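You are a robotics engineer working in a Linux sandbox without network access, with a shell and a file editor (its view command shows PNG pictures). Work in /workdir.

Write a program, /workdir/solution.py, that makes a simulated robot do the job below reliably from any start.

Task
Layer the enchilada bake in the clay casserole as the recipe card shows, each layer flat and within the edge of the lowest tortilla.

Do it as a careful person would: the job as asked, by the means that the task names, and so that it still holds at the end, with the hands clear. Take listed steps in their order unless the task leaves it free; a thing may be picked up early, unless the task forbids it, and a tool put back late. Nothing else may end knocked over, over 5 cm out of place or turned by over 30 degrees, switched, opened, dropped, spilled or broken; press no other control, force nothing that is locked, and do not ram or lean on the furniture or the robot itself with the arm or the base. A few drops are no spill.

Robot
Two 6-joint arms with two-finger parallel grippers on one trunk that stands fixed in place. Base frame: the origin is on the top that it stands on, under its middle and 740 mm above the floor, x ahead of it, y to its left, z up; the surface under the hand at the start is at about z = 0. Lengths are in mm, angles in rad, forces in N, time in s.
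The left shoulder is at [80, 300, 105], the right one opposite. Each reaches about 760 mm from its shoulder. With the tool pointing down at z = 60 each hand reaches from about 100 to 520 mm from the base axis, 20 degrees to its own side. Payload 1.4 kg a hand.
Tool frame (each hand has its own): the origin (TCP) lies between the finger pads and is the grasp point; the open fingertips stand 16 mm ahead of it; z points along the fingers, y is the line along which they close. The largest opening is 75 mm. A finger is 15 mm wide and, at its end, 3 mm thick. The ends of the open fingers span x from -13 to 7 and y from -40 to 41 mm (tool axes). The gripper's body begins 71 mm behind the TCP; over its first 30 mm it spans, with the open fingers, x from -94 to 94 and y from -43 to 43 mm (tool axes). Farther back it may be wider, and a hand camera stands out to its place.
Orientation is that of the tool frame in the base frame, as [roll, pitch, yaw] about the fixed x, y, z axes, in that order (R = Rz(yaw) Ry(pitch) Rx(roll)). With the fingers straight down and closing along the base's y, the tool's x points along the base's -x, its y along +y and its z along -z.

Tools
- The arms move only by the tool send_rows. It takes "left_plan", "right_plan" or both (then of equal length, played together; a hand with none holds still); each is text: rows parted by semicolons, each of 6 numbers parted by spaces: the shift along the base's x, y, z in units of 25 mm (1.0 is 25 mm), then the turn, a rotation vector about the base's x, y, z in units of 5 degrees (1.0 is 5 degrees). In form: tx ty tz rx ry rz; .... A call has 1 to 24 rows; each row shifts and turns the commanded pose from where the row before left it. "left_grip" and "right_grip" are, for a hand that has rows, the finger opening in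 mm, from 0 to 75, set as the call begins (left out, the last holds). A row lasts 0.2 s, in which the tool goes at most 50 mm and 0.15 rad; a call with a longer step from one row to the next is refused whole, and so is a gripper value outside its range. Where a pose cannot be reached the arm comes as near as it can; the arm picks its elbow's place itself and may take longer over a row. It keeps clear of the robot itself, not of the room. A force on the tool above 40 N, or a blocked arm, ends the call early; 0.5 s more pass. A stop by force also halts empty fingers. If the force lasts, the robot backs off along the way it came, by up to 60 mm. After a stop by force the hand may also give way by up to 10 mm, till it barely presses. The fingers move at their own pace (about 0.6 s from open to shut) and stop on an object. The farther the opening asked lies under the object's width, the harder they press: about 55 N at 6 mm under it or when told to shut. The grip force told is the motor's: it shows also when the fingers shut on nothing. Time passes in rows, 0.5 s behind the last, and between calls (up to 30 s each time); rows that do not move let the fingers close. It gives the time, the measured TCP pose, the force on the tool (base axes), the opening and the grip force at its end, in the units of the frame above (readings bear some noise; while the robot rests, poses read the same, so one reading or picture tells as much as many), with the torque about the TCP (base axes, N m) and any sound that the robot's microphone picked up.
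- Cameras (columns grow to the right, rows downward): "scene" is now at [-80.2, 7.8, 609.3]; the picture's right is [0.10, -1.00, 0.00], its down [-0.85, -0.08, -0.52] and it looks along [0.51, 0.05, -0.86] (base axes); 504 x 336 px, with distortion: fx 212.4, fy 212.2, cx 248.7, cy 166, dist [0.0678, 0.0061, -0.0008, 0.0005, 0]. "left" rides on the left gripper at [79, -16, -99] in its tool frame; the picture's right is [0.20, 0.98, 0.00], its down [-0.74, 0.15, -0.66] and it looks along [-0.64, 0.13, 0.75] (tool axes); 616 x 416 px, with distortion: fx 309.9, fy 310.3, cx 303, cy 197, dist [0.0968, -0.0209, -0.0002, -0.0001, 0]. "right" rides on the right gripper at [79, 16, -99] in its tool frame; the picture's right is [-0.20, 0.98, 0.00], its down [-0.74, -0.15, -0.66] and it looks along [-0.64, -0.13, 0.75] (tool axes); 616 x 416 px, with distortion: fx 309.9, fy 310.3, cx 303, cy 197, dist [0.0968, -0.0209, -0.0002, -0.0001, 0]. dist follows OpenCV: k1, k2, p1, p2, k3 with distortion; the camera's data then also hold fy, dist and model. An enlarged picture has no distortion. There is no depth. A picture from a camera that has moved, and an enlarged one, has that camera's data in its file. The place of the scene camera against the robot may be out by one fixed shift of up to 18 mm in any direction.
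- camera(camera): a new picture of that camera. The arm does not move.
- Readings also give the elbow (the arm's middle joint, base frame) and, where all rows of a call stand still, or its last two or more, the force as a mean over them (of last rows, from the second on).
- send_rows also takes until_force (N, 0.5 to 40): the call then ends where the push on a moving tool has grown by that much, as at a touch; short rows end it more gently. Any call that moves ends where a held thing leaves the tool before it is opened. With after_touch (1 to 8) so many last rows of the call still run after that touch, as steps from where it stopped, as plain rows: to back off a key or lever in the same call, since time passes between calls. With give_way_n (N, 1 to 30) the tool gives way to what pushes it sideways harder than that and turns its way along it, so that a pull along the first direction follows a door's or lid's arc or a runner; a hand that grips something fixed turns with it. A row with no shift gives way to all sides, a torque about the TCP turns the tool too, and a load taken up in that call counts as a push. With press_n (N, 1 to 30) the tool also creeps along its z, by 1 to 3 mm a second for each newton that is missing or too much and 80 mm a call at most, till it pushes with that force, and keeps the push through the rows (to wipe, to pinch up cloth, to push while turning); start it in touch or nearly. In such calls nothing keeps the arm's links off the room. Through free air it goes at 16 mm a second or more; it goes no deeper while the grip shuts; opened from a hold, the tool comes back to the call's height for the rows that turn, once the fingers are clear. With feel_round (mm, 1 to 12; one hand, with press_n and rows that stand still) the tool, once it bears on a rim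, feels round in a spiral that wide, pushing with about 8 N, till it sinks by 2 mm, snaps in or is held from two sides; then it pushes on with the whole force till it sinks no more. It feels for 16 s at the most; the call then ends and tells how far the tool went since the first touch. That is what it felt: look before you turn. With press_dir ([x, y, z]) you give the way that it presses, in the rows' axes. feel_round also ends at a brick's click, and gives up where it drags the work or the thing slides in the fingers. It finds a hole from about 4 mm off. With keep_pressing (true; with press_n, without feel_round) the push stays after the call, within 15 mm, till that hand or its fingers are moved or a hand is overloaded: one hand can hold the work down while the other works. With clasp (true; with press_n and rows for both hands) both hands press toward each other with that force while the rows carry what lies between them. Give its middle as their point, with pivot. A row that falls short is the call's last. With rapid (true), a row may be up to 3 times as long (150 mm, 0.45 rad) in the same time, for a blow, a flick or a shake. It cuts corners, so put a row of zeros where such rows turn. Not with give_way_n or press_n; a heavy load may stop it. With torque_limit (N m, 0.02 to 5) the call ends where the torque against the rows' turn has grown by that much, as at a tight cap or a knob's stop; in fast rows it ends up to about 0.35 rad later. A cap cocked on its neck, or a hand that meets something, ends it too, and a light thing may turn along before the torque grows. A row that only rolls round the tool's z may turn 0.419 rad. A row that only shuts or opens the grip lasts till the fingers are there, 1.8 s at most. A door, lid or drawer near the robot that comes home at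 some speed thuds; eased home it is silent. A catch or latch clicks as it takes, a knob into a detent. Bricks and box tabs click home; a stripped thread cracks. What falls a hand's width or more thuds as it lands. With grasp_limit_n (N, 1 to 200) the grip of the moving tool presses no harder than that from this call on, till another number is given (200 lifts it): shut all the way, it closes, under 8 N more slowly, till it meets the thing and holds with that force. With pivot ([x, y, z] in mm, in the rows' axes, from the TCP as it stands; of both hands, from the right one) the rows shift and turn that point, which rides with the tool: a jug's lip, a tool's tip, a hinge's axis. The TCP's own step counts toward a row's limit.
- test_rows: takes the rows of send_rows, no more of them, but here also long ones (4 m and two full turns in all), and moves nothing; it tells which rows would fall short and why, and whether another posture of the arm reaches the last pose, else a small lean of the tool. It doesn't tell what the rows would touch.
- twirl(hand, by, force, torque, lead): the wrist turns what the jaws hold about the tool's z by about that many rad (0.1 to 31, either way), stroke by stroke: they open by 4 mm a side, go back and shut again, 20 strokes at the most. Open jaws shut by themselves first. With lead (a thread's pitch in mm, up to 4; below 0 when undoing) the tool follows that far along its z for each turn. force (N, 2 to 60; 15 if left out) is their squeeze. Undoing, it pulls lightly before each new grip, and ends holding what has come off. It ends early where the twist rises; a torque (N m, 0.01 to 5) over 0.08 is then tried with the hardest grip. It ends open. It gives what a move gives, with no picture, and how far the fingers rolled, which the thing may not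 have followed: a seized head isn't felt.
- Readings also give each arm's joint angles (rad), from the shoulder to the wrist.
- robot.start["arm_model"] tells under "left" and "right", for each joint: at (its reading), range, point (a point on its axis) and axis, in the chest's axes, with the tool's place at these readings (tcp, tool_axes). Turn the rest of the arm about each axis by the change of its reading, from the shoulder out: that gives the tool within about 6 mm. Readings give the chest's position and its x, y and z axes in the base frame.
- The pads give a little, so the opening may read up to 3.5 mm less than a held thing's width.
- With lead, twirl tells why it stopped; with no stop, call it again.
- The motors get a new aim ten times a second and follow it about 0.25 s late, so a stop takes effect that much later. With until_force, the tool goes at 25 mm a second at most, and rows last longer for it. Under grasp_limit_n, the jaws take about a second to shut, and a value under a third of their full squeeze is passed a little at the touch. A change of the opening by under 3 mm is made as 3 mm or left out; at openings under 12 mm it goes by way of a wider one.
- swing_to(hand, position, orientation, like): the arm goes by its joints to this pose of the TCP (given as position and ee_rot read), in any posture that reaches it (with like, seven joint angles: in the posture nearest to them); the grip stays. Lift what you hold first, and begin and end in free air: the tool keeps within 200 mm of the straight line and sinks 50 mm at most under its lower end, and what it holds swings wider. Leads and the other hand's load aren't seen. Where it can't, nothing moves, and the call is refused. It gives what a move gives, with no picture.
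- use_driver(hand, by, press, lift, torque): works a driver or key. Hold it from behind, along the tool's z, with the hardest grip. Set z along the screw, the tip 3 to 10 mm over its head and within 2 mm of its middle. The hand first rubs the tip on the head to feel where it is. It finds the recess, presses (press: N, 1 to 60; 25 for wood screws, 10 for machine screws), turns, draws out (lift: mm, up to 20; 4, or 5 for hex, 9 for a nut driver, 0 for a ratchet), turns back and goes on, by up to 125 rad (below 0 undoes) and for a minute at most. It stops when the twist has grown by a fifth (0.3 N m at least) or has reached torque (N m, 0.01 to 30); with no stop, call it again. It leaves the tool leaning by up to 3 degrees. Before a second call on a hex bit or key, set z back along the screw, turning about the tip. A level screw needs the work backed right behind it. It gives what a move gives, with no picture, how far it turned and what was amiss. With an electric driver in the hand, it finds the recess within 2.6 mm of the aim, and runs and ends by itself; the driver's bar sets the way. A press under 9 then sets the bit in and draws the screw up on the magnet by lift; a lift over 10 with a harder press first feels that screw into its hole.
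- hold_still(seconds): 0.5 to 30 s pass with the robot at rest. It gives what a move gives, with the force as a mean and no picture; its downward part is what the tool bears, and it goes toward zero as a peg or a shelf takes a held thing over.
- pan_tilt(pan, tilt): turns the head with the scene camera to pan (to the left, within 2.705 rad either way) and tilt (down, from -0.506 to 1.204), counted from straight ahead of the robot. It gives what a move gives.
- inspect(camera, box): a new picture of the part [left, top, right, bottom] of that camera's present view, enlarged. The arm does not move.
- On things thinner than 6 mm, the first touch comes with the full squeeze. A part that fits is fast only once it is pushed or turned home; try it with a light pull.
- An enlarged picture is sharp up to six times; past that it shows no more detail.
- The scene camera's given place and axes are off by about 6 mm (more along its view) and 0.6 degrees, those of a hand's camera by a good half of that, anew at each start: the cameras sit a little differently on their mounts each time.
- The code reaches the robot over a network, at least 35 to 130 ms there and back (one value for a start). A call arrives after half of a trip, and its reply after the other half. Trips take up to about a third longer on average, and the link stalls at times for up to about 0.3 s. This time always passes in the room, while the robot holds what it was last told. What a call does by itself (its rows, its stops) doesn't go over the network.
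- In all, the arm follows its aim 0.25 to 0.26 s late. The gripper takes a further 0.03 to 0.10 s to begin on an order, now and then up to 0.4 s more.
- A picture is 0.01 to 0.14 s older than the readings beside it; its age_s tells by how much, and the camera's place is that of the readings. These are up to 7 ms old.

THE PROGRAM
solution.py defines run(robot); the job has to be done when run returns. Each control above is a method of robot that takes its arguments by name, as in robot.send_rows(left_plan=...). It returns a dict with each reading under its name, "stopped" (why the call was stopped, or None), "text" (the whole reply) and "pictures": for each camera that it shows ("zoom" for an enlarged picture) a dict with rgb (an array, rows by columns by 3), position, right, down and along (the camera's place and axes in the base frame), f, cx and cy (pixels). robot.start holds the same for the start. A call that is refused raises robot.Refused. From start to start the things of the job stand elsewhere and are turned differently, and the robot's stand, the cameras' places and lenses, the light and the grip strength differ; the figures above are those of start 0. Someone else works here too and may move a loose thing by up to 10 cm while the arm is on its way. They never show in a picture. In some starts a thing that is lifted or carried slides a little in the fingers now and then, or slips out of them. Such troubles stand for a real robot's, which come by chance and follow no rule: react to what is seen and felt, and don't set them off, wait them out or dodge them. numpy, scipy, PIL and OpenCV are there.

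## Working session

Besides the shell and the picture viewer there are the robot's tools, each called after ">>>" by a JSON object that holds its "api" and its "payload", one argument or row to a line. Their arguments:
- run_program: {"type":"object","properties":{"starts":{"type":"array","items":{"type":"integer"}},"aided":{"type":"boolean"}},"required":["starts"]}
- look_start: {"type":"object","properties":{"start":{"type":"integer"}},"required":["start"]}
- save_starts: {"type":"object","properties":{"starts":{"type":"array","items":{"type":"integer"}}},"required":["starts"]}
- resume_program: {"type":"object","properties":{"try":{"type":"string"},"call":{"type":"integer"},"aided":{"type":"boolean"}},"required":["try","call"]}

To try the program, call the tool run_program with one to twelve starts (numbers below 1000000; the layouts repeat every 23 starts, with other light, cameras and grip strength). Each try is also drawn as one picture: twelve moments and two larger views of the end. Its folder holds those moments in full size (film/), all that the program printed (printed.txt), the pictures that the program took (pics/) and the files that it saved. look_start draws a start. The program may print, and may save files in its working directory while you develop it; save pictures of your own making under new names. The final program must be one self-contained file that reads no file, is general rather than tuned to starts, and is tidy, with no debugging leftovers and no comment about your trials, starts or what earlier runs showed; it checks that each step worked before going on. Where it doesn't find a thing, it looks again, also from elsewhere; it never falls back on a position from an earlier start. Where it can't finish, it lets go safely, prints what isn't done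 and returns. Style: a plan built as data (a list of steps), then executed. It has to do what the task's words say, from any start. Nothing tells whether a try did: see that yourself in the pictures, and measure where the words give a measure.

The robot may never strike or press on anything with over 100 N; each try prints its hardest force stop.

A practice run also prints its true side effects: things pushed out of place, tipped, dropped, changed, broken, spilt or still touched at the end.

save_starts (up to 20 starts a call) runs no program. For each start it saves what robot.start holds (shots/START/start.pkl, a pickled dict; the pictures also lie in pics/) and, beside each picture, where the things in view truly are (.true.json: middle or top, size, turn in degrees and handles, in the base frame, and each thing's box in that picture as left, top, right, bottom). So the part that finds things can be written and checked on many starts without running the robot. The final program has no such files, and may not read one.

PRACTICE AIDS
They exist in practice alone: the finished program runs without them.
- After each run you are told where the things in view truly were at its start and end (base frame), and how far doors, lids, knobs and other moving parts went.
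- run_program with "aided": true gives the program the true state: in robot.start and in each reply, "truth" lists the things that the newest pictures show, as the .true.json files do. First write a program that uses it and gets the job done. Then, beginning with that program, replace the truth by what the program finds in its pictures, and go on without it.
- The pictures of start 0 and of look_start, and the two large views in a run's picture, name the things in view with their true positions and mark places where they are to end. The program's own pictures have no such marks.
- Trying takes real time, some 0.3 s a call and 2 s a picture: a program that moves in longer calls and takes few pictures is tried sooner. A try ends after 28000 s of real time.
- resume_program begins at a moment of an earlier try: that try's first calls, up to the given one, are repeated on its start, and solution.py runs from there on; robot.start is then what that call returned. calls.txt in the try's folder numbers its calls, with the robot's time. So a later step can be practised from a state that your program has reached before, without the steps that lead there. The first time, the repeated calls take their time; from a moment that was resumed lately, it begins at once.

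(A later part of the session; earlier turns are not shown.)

```bash
cd /workdir; ls runs | tail -20; for d in runs/019_start*; do echo $d; grep '^A \|^B \|bias\|lost\|Error' $d/dbg.txt; done
```

```text
017_start1
017_start11
017_start14
017_start15
017_start17
017_start2
017_start21
017_start3
017_start4
017_start7
017_start8
017_start9
018_start17
018_start21
018_start9
019_start10
019_start11
019_start2
019_start25
019_start5
runs/019_start10
A V1 0 0 p 74 [9,-2,11] 39.0 1.0 1.6
A V2 0 0 p 74 [7,-4,12] 40.0 1.0 1.6
A V3 0 0 p 74 [5,-5,11] 39.0 0.99 1.6
A V4 0 0 p 74 [7,-4,12] 40.0 1.0 1.6
A V1 -8 0 p 74 [7,-4,12] 39.0 1.0 1.6
A V2 -8 0 p 74 [8,-3,12] 40.0 1.0 1.6
A V3 -8 0 p 74 [6,-4,11] 39.0 1.0 1.6
A V4 -8 0 p 74 [9,-4,12] 39.0 1.0 1.6
A V1 6 0 p 74 [7,-2,12] 40.0 1.0 1.6
A V2 6 0 p 74 [7,-3,11] 39.0 0.99 1.6
A V3 6 0 p 74 [4,-3,11] 39.0 1.0 1.6
A V4 6 0 p 74 [7,-4,12] 41.0 0.99 1.6
A V1 -3 10 p 74 [7,-2,11] 39.0 1.0 1.6
A V2 -3 10 p 74 [9,-3,12] 40.0 1.0 1.6
A V3 -3 10 p 74 [6,-2,11] 39.0 1.0 1.6
A V4 -3 10 p 74 [9,-2,11] 39.0 1.0 1.6
A V1 -3 -10 p 74 [9,-2,11] 39.0 1.0 1.6
A V2 -3 -10 p 74 [9,-2,11] 39.0 1.0 1.6
A V3 -3 -10 p 74 [6,-2,11] 39.0 1.0 1.6
A V4 -3 -10 p 74 [9,-2,11] 39.0 1.0 1.6
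bias [-6,-8,5] -5
B on 72 1 216 err [0,0,0] w 23.0 23.0 moved [-5,4,0] turned 17 tilt 0 OK
B on 46 16 127 err [0,0,0] w 36.7 36.7 moved [0,0,0] turned 0 tilt 1 OK
B on 46 9 137 err [-1,1,-2] w 0.0 0.0 moved [39,-2,0] turned -31 tilt 0 FAIL
B on 46 2 224 err [1,0,-1] w 35.1 35.1 moved [0,-1,0] turned 2 tilt 0 OK
B on 56 14 218 err [1,-1,0] w 21.3 4.9 moved [0,4,0] turned 3 tilt 0 FAIL
B on 46 2 144 err [0,-1,0] w 0.0 0.0 moved [27,-1,0] turned -14 tilt 0 FAIL
B on 46 2 224 err [-1,1,-1] w 0.0 0.0 moved [37,1,0] turned 67 tilt 0 FAIL
B on 46 9 140 err [-1,0,-2] w 0.8 0.8 moved [39,0,-2] turned -25 tilt 21 FAIL
lost {'name': 'onion slice', 'centre': [565.0, -306.0, 11.0], 'size': [45.0, 22.0, 10.0], 'yaw': -154.0, 'tilt': 21, 'foot_top_z': [-3.0, 25.0]}
bias [-4,-8,5] 359
B mu 56 2 42 err [-1,1,-1] w 32.4 29.4 moved [0,-3,0] turned 0 tilt 0 OK
B mu 56 8 14 err [-1,-1,0] w 29.7 29.7 moved [1,-3,0] turned 0 tilt 0 OK
B mu 72 1 53 err [-1,0,0] w 29.7 29.7 moved [1,-4,0] turned 1 tilt 0 OK
B mu 72 1 53 err [-1,1,1] w 28.9 28.6 moved [1,-1,0] turned 3 tilt 0 OK
B mu 72 1 53 err [0,1,0] w 29.7 29.7 moved [1,-2,0] turned 3 tilt 0 OK
B mu 46 9 52 err [-1,0,-1] w 31.3 31.3 moved [0,1,0] turned 1 tilt 0 OK
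B mu 72 6 125 err [-1,0,-1] w 31.3 31.3 moved [0,-2,0] turned -2 tilt 1 OK
B mu 46 9 125 err [1,-1,0] w 32.1 30.0 moved [-1,-4,0] turned -2 tilt 1 OK
runs/019_start11
A V1 0 0 p 74 [9,-3,12] 39.0 1.0 1.7
A V2 0 0 p 74 [7,-3,11] 38.0 1.0 1.7
A V3 0 0 p 74 [4,-3,11] 39.0 1.0 1.7
A V4 0 0 p 74 [9,-3,12] 39.0 1.0 1.7
A V1 -8 0 p 74 [9,-3,12] 39.0 1.0 1.7
A V2 -8 0 p 74 [9,-3,11] 39.0 1.0 1.7
A V3 -8 0 p 74 [5,-3,11] 38.0 1.0 1.7
A V4 -8 0 p 74 [9,-3,11] 37.0 1.0 1.7
A V1 6 0 p 74 [8,-3,11] 39.0 1.0 1.7
A V2 6 0 p 74 [4,-2,11] 39.0 1.0 1.7
A V3 6 0 p 74 [4,-4,11] 39.0 0.99 1.7
A V4 6 0 p 74 [4,-3,11] 39.0 1.0 1.7
A V1 -3 10 p 74 [1,-6,15] 39.0 0.8 1.7
A V2 -3 10 p 74 [-2,-4,16] 39.0 0.74 1.7
A V3 -3 10 p 74 [-5,-2,16] 40.0 0.71 1.7
A V4 -3 10 p 74 [-5,-6,17] 40.0 0.69 1.7
A V1 -3 -10 p 74 [0,-4,16] 39.0 0.76 1.7
A V2 -3 -10 p 74 [-1,-6,16] 40.0 0.73 1.7
A V3 -3 -10 p 74 [-13,-5,18] 39.0 0.58 1.7
A V4 -3 -10 p 74 [-1,-7,17] 40.0 0.75 1.7
bias [1,0,5] 359
B on 46 9 212 err [0,-1,-1] w 21.6 21.6 moved [-3,3,0] turned 12 tilt 1 OK
B on 46 9 255 err [1,1,1] w 41.4 41.4 moved [0,0,0] turned 0 tilt 0 OK
B on 46 16 280 err [-1,1,-2] w 42.6 42.6 moved [0,0,0] turned 1 tilt 0 OK
B on 72 6 245 err [1,0,0] w 40.3 40.3 moved [0,0,0] turned 0 tilt 1 OK
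B on 56 8 244 err [0,-1,0] w 40.3 40.3 moved [-1,1,0] turned 0 tilt 1 OK
B on 46 2 243 err [0,1,0] w 0.0 0.0 moved [39,0,0] turned 89 tilt 0 FAIL
B on 56 8 123 err [1,0,0] w 38.1 38.1 moved [0,-1,0] turned -1 tilt 0 OK
B on 46 2 73 err [0,-1,-2] w 42.0 42.0 moved [0,-1,0] turned 1 tilt 1 OK
B on 56 8 55 err [-1,-1,-2] w 38.4 38.4 moved [0,1,0] turned 1 tilt 0 OK
B on 72 1 116 err [-1,0,0] w 39.8 39.8 moved [0,-1,0] turned -2 tilt 0 OK
B on 46 16 152 err [-1,0,-2] w 22.4 22.4 moved [6,3,0] turned -35 tilt 1 OK
B on 56 14 152 err [0,-1,0] w 21.0 21.0 moved [3,4,0] turned -31 tilt 1 OK
B on 46 16 201 err [-1,0,-1] w 19.6 19.6 moved [-2,5,0] turned 2 tilt 1 OK
B on 56 14 227 err [1,0,-1] w 17.6 0.0 moved [-4,6,0] turned 14 tilt 0 FAIL
B on 56 2 200 err [-1,0,0] w 21.8 21.8 moved [-1,0,0] turned 9 tilt 0 OK
B on 56 8 225 err [-1,0,1] w 22.4 0.0 moved [-4,4,0] turned 16 tilt 0 FAIL
B on 46 2 122 err [0,-1,-1] w 0.0 0.0 moved [30,6,0] turned -27 tilt 0 FAIL
B on 72 6 215 err [0,1,-3] w 22.4 22.4 moved [-3,5,0] turned 9 tilt 0 OK
B on 72 1 134 err [0,1,0] w 20.4 20.4 moved [7,5,0] turned -28 tilt 1 OK
B on 72 1 123 err [0,0,1] w 39.5 39.5 moved [0,0,0] turned 0 tilt 0 OK
runs/019_start2
A V1 0 0 p 70 [3,2,15] 41.0 0.86 1.7
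A V2 0 0 p 70 [0,4,15] 41.0 0.82 1.7
A V3 0 0 p 70 [-4,3,16] 41.0 0.79 1.7
A V4 0 0 p 70 [0,5,16] 42.0 0.81 1.7
A V1 -8 0 p 70 [2,2,15] 41.0 0.84 1.7
A V2 -8 0 p 70 [0,4,16] 42.0 0.82 1.7
A V3 -8 0 p 70 [-3,4,16] 42.0 0.78 1.7
A V4 -8 0 p 70 [1,4,16] 41.0 0.82 1.7
A V1 6 0 p 70 [-4,3,16] 42.0 0.77 1.7
A V2 6 0 p 70 [-3,3,16] 42.0 0.77 1.7
A V3 6 0 p 70 [-5,4,17] 42.0 0.74 1.7
A V4 6 0 p 70 [-6,3,17] 42.0 0.74 1.7
A V1 -3 10 p 70 [-1,4,16] 42.0 0.8 1.7
A V2 -3 10 p 70 [-2,5,16] 42.0 0.79 1.7
A V3 -3 10 p 70 [-6,3,16] 42.0 0.75 1.7
A V4 -3 10 p 70 [-2,5,16] 41.0 0.81 1.7
A V1 -3 -10 p 70 [-3,3,16] 42.0 0.78 1.7
A V2 -3 -10 p 70 [-3,4,16] 42.0 0.76 1.7
A V3 -3 -10 p 70 [-4,3,16] 42.0 0.75 1.7
A V4 -3 -10 p 70 [-5,2,17] 42.0 0.76 1.7
runs/019_start25
A V1 0 0 p 74 [8,-2,12] 41.0 1.0 1.6
A V2 0 0 p 74 [3,-1,12] 41.0 0.99 1.6
A V3 0 0 p 74 [-1,0,12] 41.0 0.98 1.6
A V4 0 0 p 74 [6,-1,12] 41.0 1.0 1.6
A V1 -8 0 p 74 [6,-2,12] 41.0 1.0 1.6
A V2 -8 0 p 74 [5,-1,12] 40.0 1.0 1.6
A V3 -8 0 p 74 [-2,-1,12] 40.0 0.97 1.6
A V4 -8 0 p 74 [4,-2,12] 41.0 1.0 1.6
A V1 6 0 p 74 [3,-1,12] 41.0 1.0 1.6
A V2 6 0 p 74 [-2,-1,13] 41.0 0.96 1.6
A V3 6 0 p 74 [-9,-1,16] 42.0 0.75 1.6
A V4 6 0 p 74 [-6,-5,16] 41.0 0.76 1.6
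A V1 -3 10 p 74 [-3,-4,16] 41.0 0.77 1.6
A V2 -3 10 p 74 [-8,-2,16] 42.0 0.74 1.6
A V3 -3 10 p 74 [-9,-2,16] 41.0 0.72 1.6
A V4 -3 10 p 74 [-7,-2,16] 41.0 0.74 1.6
A V1 -3 -10 p 74 [-4,-4,16] 41.0 0.77 1.6
A V2 -3 -10 p 74 [-6,-5,16] 41.0 0.76 1.6
A V3 -3 -10 p 74 [-8,-2,16] 40.0 0.73 1.6
A V4 -3 -10 p 74 [-5,-4,16] 41.0 0.76 1.6
bias [1,1,5] 356
B on 56 14 131 err [-1,0,1] w 37.3 37.3 moved [1,-1,0] turned -1 tilt 1 OK
B on 46 2 111 err [-1,0,0] w 0.0 0.0 moved [33,0,0] turned -50 tilt 0 FAIL
B on 56 2 133 err [0,0,0] w 19.1 19.1 moved [10,5,0] turned -37 tilt 0 OK
B on 56 2 128 err [0,0,0] w 20.7 20.7 moved [9,7,0] turned -31 tilt 0 OK
B on 56 8 224 err [-1,0,1] w 22.1 21.9 moved [-5,5,0] turned 16 tilt 0 OK
B on 46 16 260 err [-1,0,0] w 41.9 41.9 moved [1,-1,0] turned 0 tilt 0 OK
B on 72 1 236 err [-1,0,0] w 39.6 39.6 moved [0,0,0] turned 1 tilt 0 OK
B on 56 2 236 err [-1,0,0] w 38.2 38.2 moved [0,1,0] turned 2 tilt 1 OK
B on 56 14 301 err [-1,0,0] w 16.1 13.1 moved [-8,-8,0] turned -26 tilt 11 OK
    arm.grip(0, grasp_limit_n=PINCH_FORCE); w = arm.opening; t1 = true(kind.name[:4], c - bias)
runs/019_start5
A V1 0 0 p 74 [6,-1,13] 40.0 0.99 1.6
A V2 0 0 p 74 [2,-1,15] 40.0 0.87 1.6
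A V3 0 0 p 74 [-2,-1,16] 40.0 0.81 1.6
A V4 0 0 p 74 [-2,-1,16] 40.0 0.79 1.6
A V1 -8 0 p 74 [1,-1,16] 40.0 0.82 1.6
A V2 -8 0 p 74 [-2,-1,16] 41.0 0.81 1.6
A V3 -8 0 p 74 [-5,-1,17] 40.0 0.73 1.6
A V4 -8 0 p 74 [-1,2,16] 41.0 0.77 1.6
A V1 6 0 p 74 [-7,-1,17] 41.0 0.71 1.6
A V2 6 0 p 74 [-5,0,17] 41.0 0.73 1.6
A V3 6 0 p 74 [-8,-1,21] 40.0 0.63 1.6
A V4 6 0 p 74 [-6,0,18] 41.0 0.69 1.6
A V1 -3 10 p 74 [-2,3,17] 41.0 0.79 1.6
A V2 -3 10 p 74 [-7,0,18] 40.0 0.69 1.6
A V3 -3 10 p 74 [-8,0,20] 41.0 0.63 1.6
A V4 -3 10 p 74 [-6,0,18] 41.0 0.7 1.6
A V1 -3 -10 p 74 [-5,1,17] 40.0 0.73 1.6
A V2 -3 -10 p 74 [-7,1,18] 40.0 0.69 1.6
A V3 -3 -10 p 74 [-6,1,18] 40.0 0.71 1.6
A V4 -3 -10 p 74 [-7,1,18] 41.0 0.69 1.6
bias [-1,-1,5] -1
B on 46 2 30 err [0,1,-1] w 0.0 0.0 moved [38,-4,0] turned 0 tilt 0 FAIL
B on 56 14 333 err [0,-1,0] w 20.2 20.2 moved [-1,-5,0] turned -1 tilt 1 OK
B on 56 14 54 err [0,1,-1] w 37.6 37.6 moved [0,1,0] turned 1 tilt 0 OK
B on 46 9 70 err [-1,0,0] w 39.9 40.6 moved [0,-1,0] turned 1 tilt 0 OK
B on 46 16 127 err [-1,1,0] w 37.4 37.4 moved [0,-2,0] turned -1 tilt 1 OK
B on 56 14 151 err [0,0,0] w 19.5 19.5 moved [-8,3,0] turned -36 tilt 1 OK
B on 56 14 122 err [-1,0,-1] w 37.0 37.6 moved [0,-1,0] turned 0 tilt 1 OK
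B on 46 2 140 err [0,1,0] w 0.0 0.0 moved [27,-1,0] turned -24 tilt 0 FAIL
B on 46 2 116 err [0,0,2] w 0.0 0.0 moved [31,2,0] turned -42 tilt 0 FAIL
B on 56 8 234 err [0,0,0] w 20.7 0.0 moved [-8,5,0] turned 23 tilt 0 FAIL
B on 46 9 117 err [-1,0,0] w 0.0 0.0 moved [42,6,0] turned -30 tilt 0 FAIL
lost {'name': 'onion slice', 'centre': [557.0, -245.0, 13.0], 'size': [45.0, 22.0, 10.0], 'yaw': -179.0, 'tilt': 0, 'foot_top_z': [8.0, 18.0]}
bias [0,0,5] 1
B mu 56 8 239 err [0,0,1] w 28.8 28.6 moved [1,1,0] turned 1 tilt 0 OK
B mu 72 6 221 err [0,0,0] w 30.6 30.6 moved [-1,0,0] turned 0 tilt 0 OK
B mu 46 9 245 err [-1,1,-1] w 33.4 0.0 moved [-1,-1,0] turned 0 tilt 0 FAIL
B mu 72 6 231 err [0,2,-1] w 28.6 28.3 moved [0,1,0] turned 0 tilt 1 OK
B mu 46 16 206 err [-1,0,-2] w 29.1 28.9 moved [-1,0,1] turned 4 tilt 0 OK
B mu 72 1 131 err [0,0,0] w 28.9 28.6 moved [1,2,0] turned 1 tilt 0 OK
B mu 56 8 137 err [0,-1,-1] w 29.7 29.5 moved [0,1,0] turned 0 tilt 0 OK
B mu 46 9 109 err [1,1,-1] w 33.4 33.4 moved [2,3,0] turned -1 tilt 0 OK
```

```bash
cd /workdir; wc src/*; cat dev/exp_ab.py
```

```text
  203  1080  7859 src/p1_geometry.py
  347  1760 15886 src/p2_camera.py
  154   752  6898 src/p3_arm.py
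  345  2256 18777 src/p4_vision.py
  164  1031  8782 src/p5_room.py
  221  1445 11644 src/p6_skills.py
  381  1729 16934 src/p7_job.py
 1815 10053 86780 total

def _run(robot):
    cook = Cook(robot); cook.attempt(Step('survey', Cook.survey)); rng = np.random.default_rng(int(abs(cook.room.dish[0] * 100)))
    def true(name, near): return min([t for t in robot.calls[-1][3]['truth'] if name in t['name']], key=lambda t: norm(np.array(t['centre']) - near))
    kind = TORTILLA; cook.take_sheet(kind); arm = cook.held.arm
    hold = choose_trailing(arm, cook.room, kind, cook.held.hold, cook.stack(arm))[0]
    cook.go(arm, arm.model.joints(trailing(kind, hold, cook.stack(arm))[0]), load=hanging(kind), pace=20)
    cook.sight_dish(arm, arm.look()); L = kind.radius - hold.offset[X]; stack = cook.stack(arm); R = spin(Z, hold.heading)[:3, :3]
    top = (L - 20, L + 42)
    V = dict(V1=[(L - 10, L - 11), (0.58 * L - 10, 0.62 * L - 9), (10, 11)], V2=[(L - 2, L + 3), (L - 42, L - 22), (10, 11)],
             V3=[(L - 9, L + 5), (L - 55, L - 22), (10, 11)], V4=[(L + 5, L + 3), (L - 35, L - 22), (10, 11)])
    for dz, dy in ((0, 0), (-8, 0), (6, 0), (-3, 10), (-3, -10)):
        for name, way in V.items():
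            s = stack + R @ [0, dy, 0]
            arm.glide(*[hold.pose(s, a, u + dz * (u > 30)) for a, u in way], pace=8, pause=1)
            t = true('tort', stack); d = np.array(true('cass', stack)['centre'])
            dbg('A', name, dz, dy, 'p', _r(np.degrees(hold.pitch)), _r((t['centre'] - at_height(d, 0)) @ R - [0, dy, 0]), t['top_z'], t['lies_open'], arm.opening)
            arm.glide(hold.pose(s, 0.5 * L, 0.75 * L), hold.pose(stack, *top), pace=16, pause=1)
            if arm.opening < 0.8: break
        if arm.opening < 0.8: break
    else:
        arm.glide(*[hold.pose(stack, a, u) for a, u in V['V2']], hold.pose(stack), pace=8); arm.grip(12)
        arm.glide(hold.pose(stack, out=22), hold.pose(stack, up=50, out=30), pace=10)
    cook.held = None
    for kind, count in ((ONION, 20), (MUSHROOM, 8)):
        cook.take_topping(kind); arm = cook.busy; m = arm.model; hold = cook.held.hold
        if arm.name != 'right': cook.set_topping(kind); cook.take_topping(kind); arm = cook.busy; m = arm.model; hold = cook.held.hold
        if arm.name != 'right': cook.set_topping(kind); continue
        cook.held = None
        home = vector(475, cook.room.right_wall + 255, 18); radial = bearing(home - arm.base)
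        def put(hold, hd):
            h = replace(hold, heading=hd, pitch=max(hold.pitch, 0)); arm.swing([m.joints(h.above(home, 40))], 30); arm.glide(h.pose(home + 4 * UP), pace=10); arm.grip(hold.opening + 8); arm.glide(h.above(home, 40))
        cook.go(arm, m.joints(replace(hold, heading=radial).above(home, 40))); put(hold, radial)
        shot = cook.view(arm, ring(home, 45, 12), 190); spot_toppings(m, shot, cook.room, home, 140, 1.0); top = m.nearest(kind, home, 40)
        if top is None: continue
        bias = m.centre(top) - true(kind.name[:4], home)['centre']; dyaw = top.yaw - np.radians(true(kind.name[:4], home)['yaw']); dbg('bias', _r(bias), _r(np.degrees(dyaw)))
        dyaw = round(dyaw / (np.pi / 2)) * np.pi / 2; c = home
        x, y = grid(*[np.arange(-26, 26.1, .5)] * 2); shape = vector(x, y, 0)[kind.covers(x, y)]
        for n in range(count):
            t = true(kind.name[:4], c - bias); c = t['centre'] + bias; yaw = np.radians(t['yaw']) + dyaw
            if norm(c - home) > 85 or t.get('tilt', 0) > 8: dbg('lost', t); break
            p, extra = [(46, 2), (46, 9), (46, 16), (56, 2), (56, 8), (56, 14), (72, 1), (72, 6)][rng.integers(8)]; p = np.radians(p)
            hds = radial + np.radians(rng.uniform(-45, 45, 3)); hd = min(hds, key=lambda h: abs(abs((np.degrees(h - yaw) + 90) % 180 - 90) - 55))
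            S = shape @ spin(Z, hd - yaw)[:3, :3]; mid = (S.min(0) + S.max(0)) / 2
            hold = Hold(vector(mid[0] + extra, mid[1], 5.6 * np.cos(p) - 9), hd, p, 0.0, np.ptp(S[:, 1]) + 18)
            arm.swing([m.joints(hold.above(c, 30))], 30, grip=hold.opening); arm.creep(hold.pose(c), 5, within=1.8, tries=3, lower=2)
            err = (arm.tip - tip_of(hold.pose(c))) @ spin(Z, hd)[:3, :3]
            arm.grip(0, grasp_limit_n=PINCH_FORCE); w = arm.opening; t1 = true(kind.name[:4], c - bias)
            with suppress(Slipped): arm.glide(hold.above(c, 35), pace=10, pause=1)
            t2 = true(kind.name[:4], c - bias); ok = t2['centre'][2] > t['centre'][2] + 15
            dbg('B', kind.name[:2], _r(np.degrees(p)), extra, _r(np.degrees(hd - yaw) % 360), 'err', _r(err), 'w', w, arm.opening, 'moved', _r((np.array(t1['centre']) - t['centre']) @ spin(Z, hd)[:3, :3]), 'turned', _r((t1['yaw'] - t['yaw'] + 180) % 360 - 180), 'tilt', t2.get('tilt'), 'OK' if ok else 'FAIL')
            if ok: put(replace(hold, opening=arm.opening + 10), radial + np.radians(rng.uniform(-45, 45))); c = home
```

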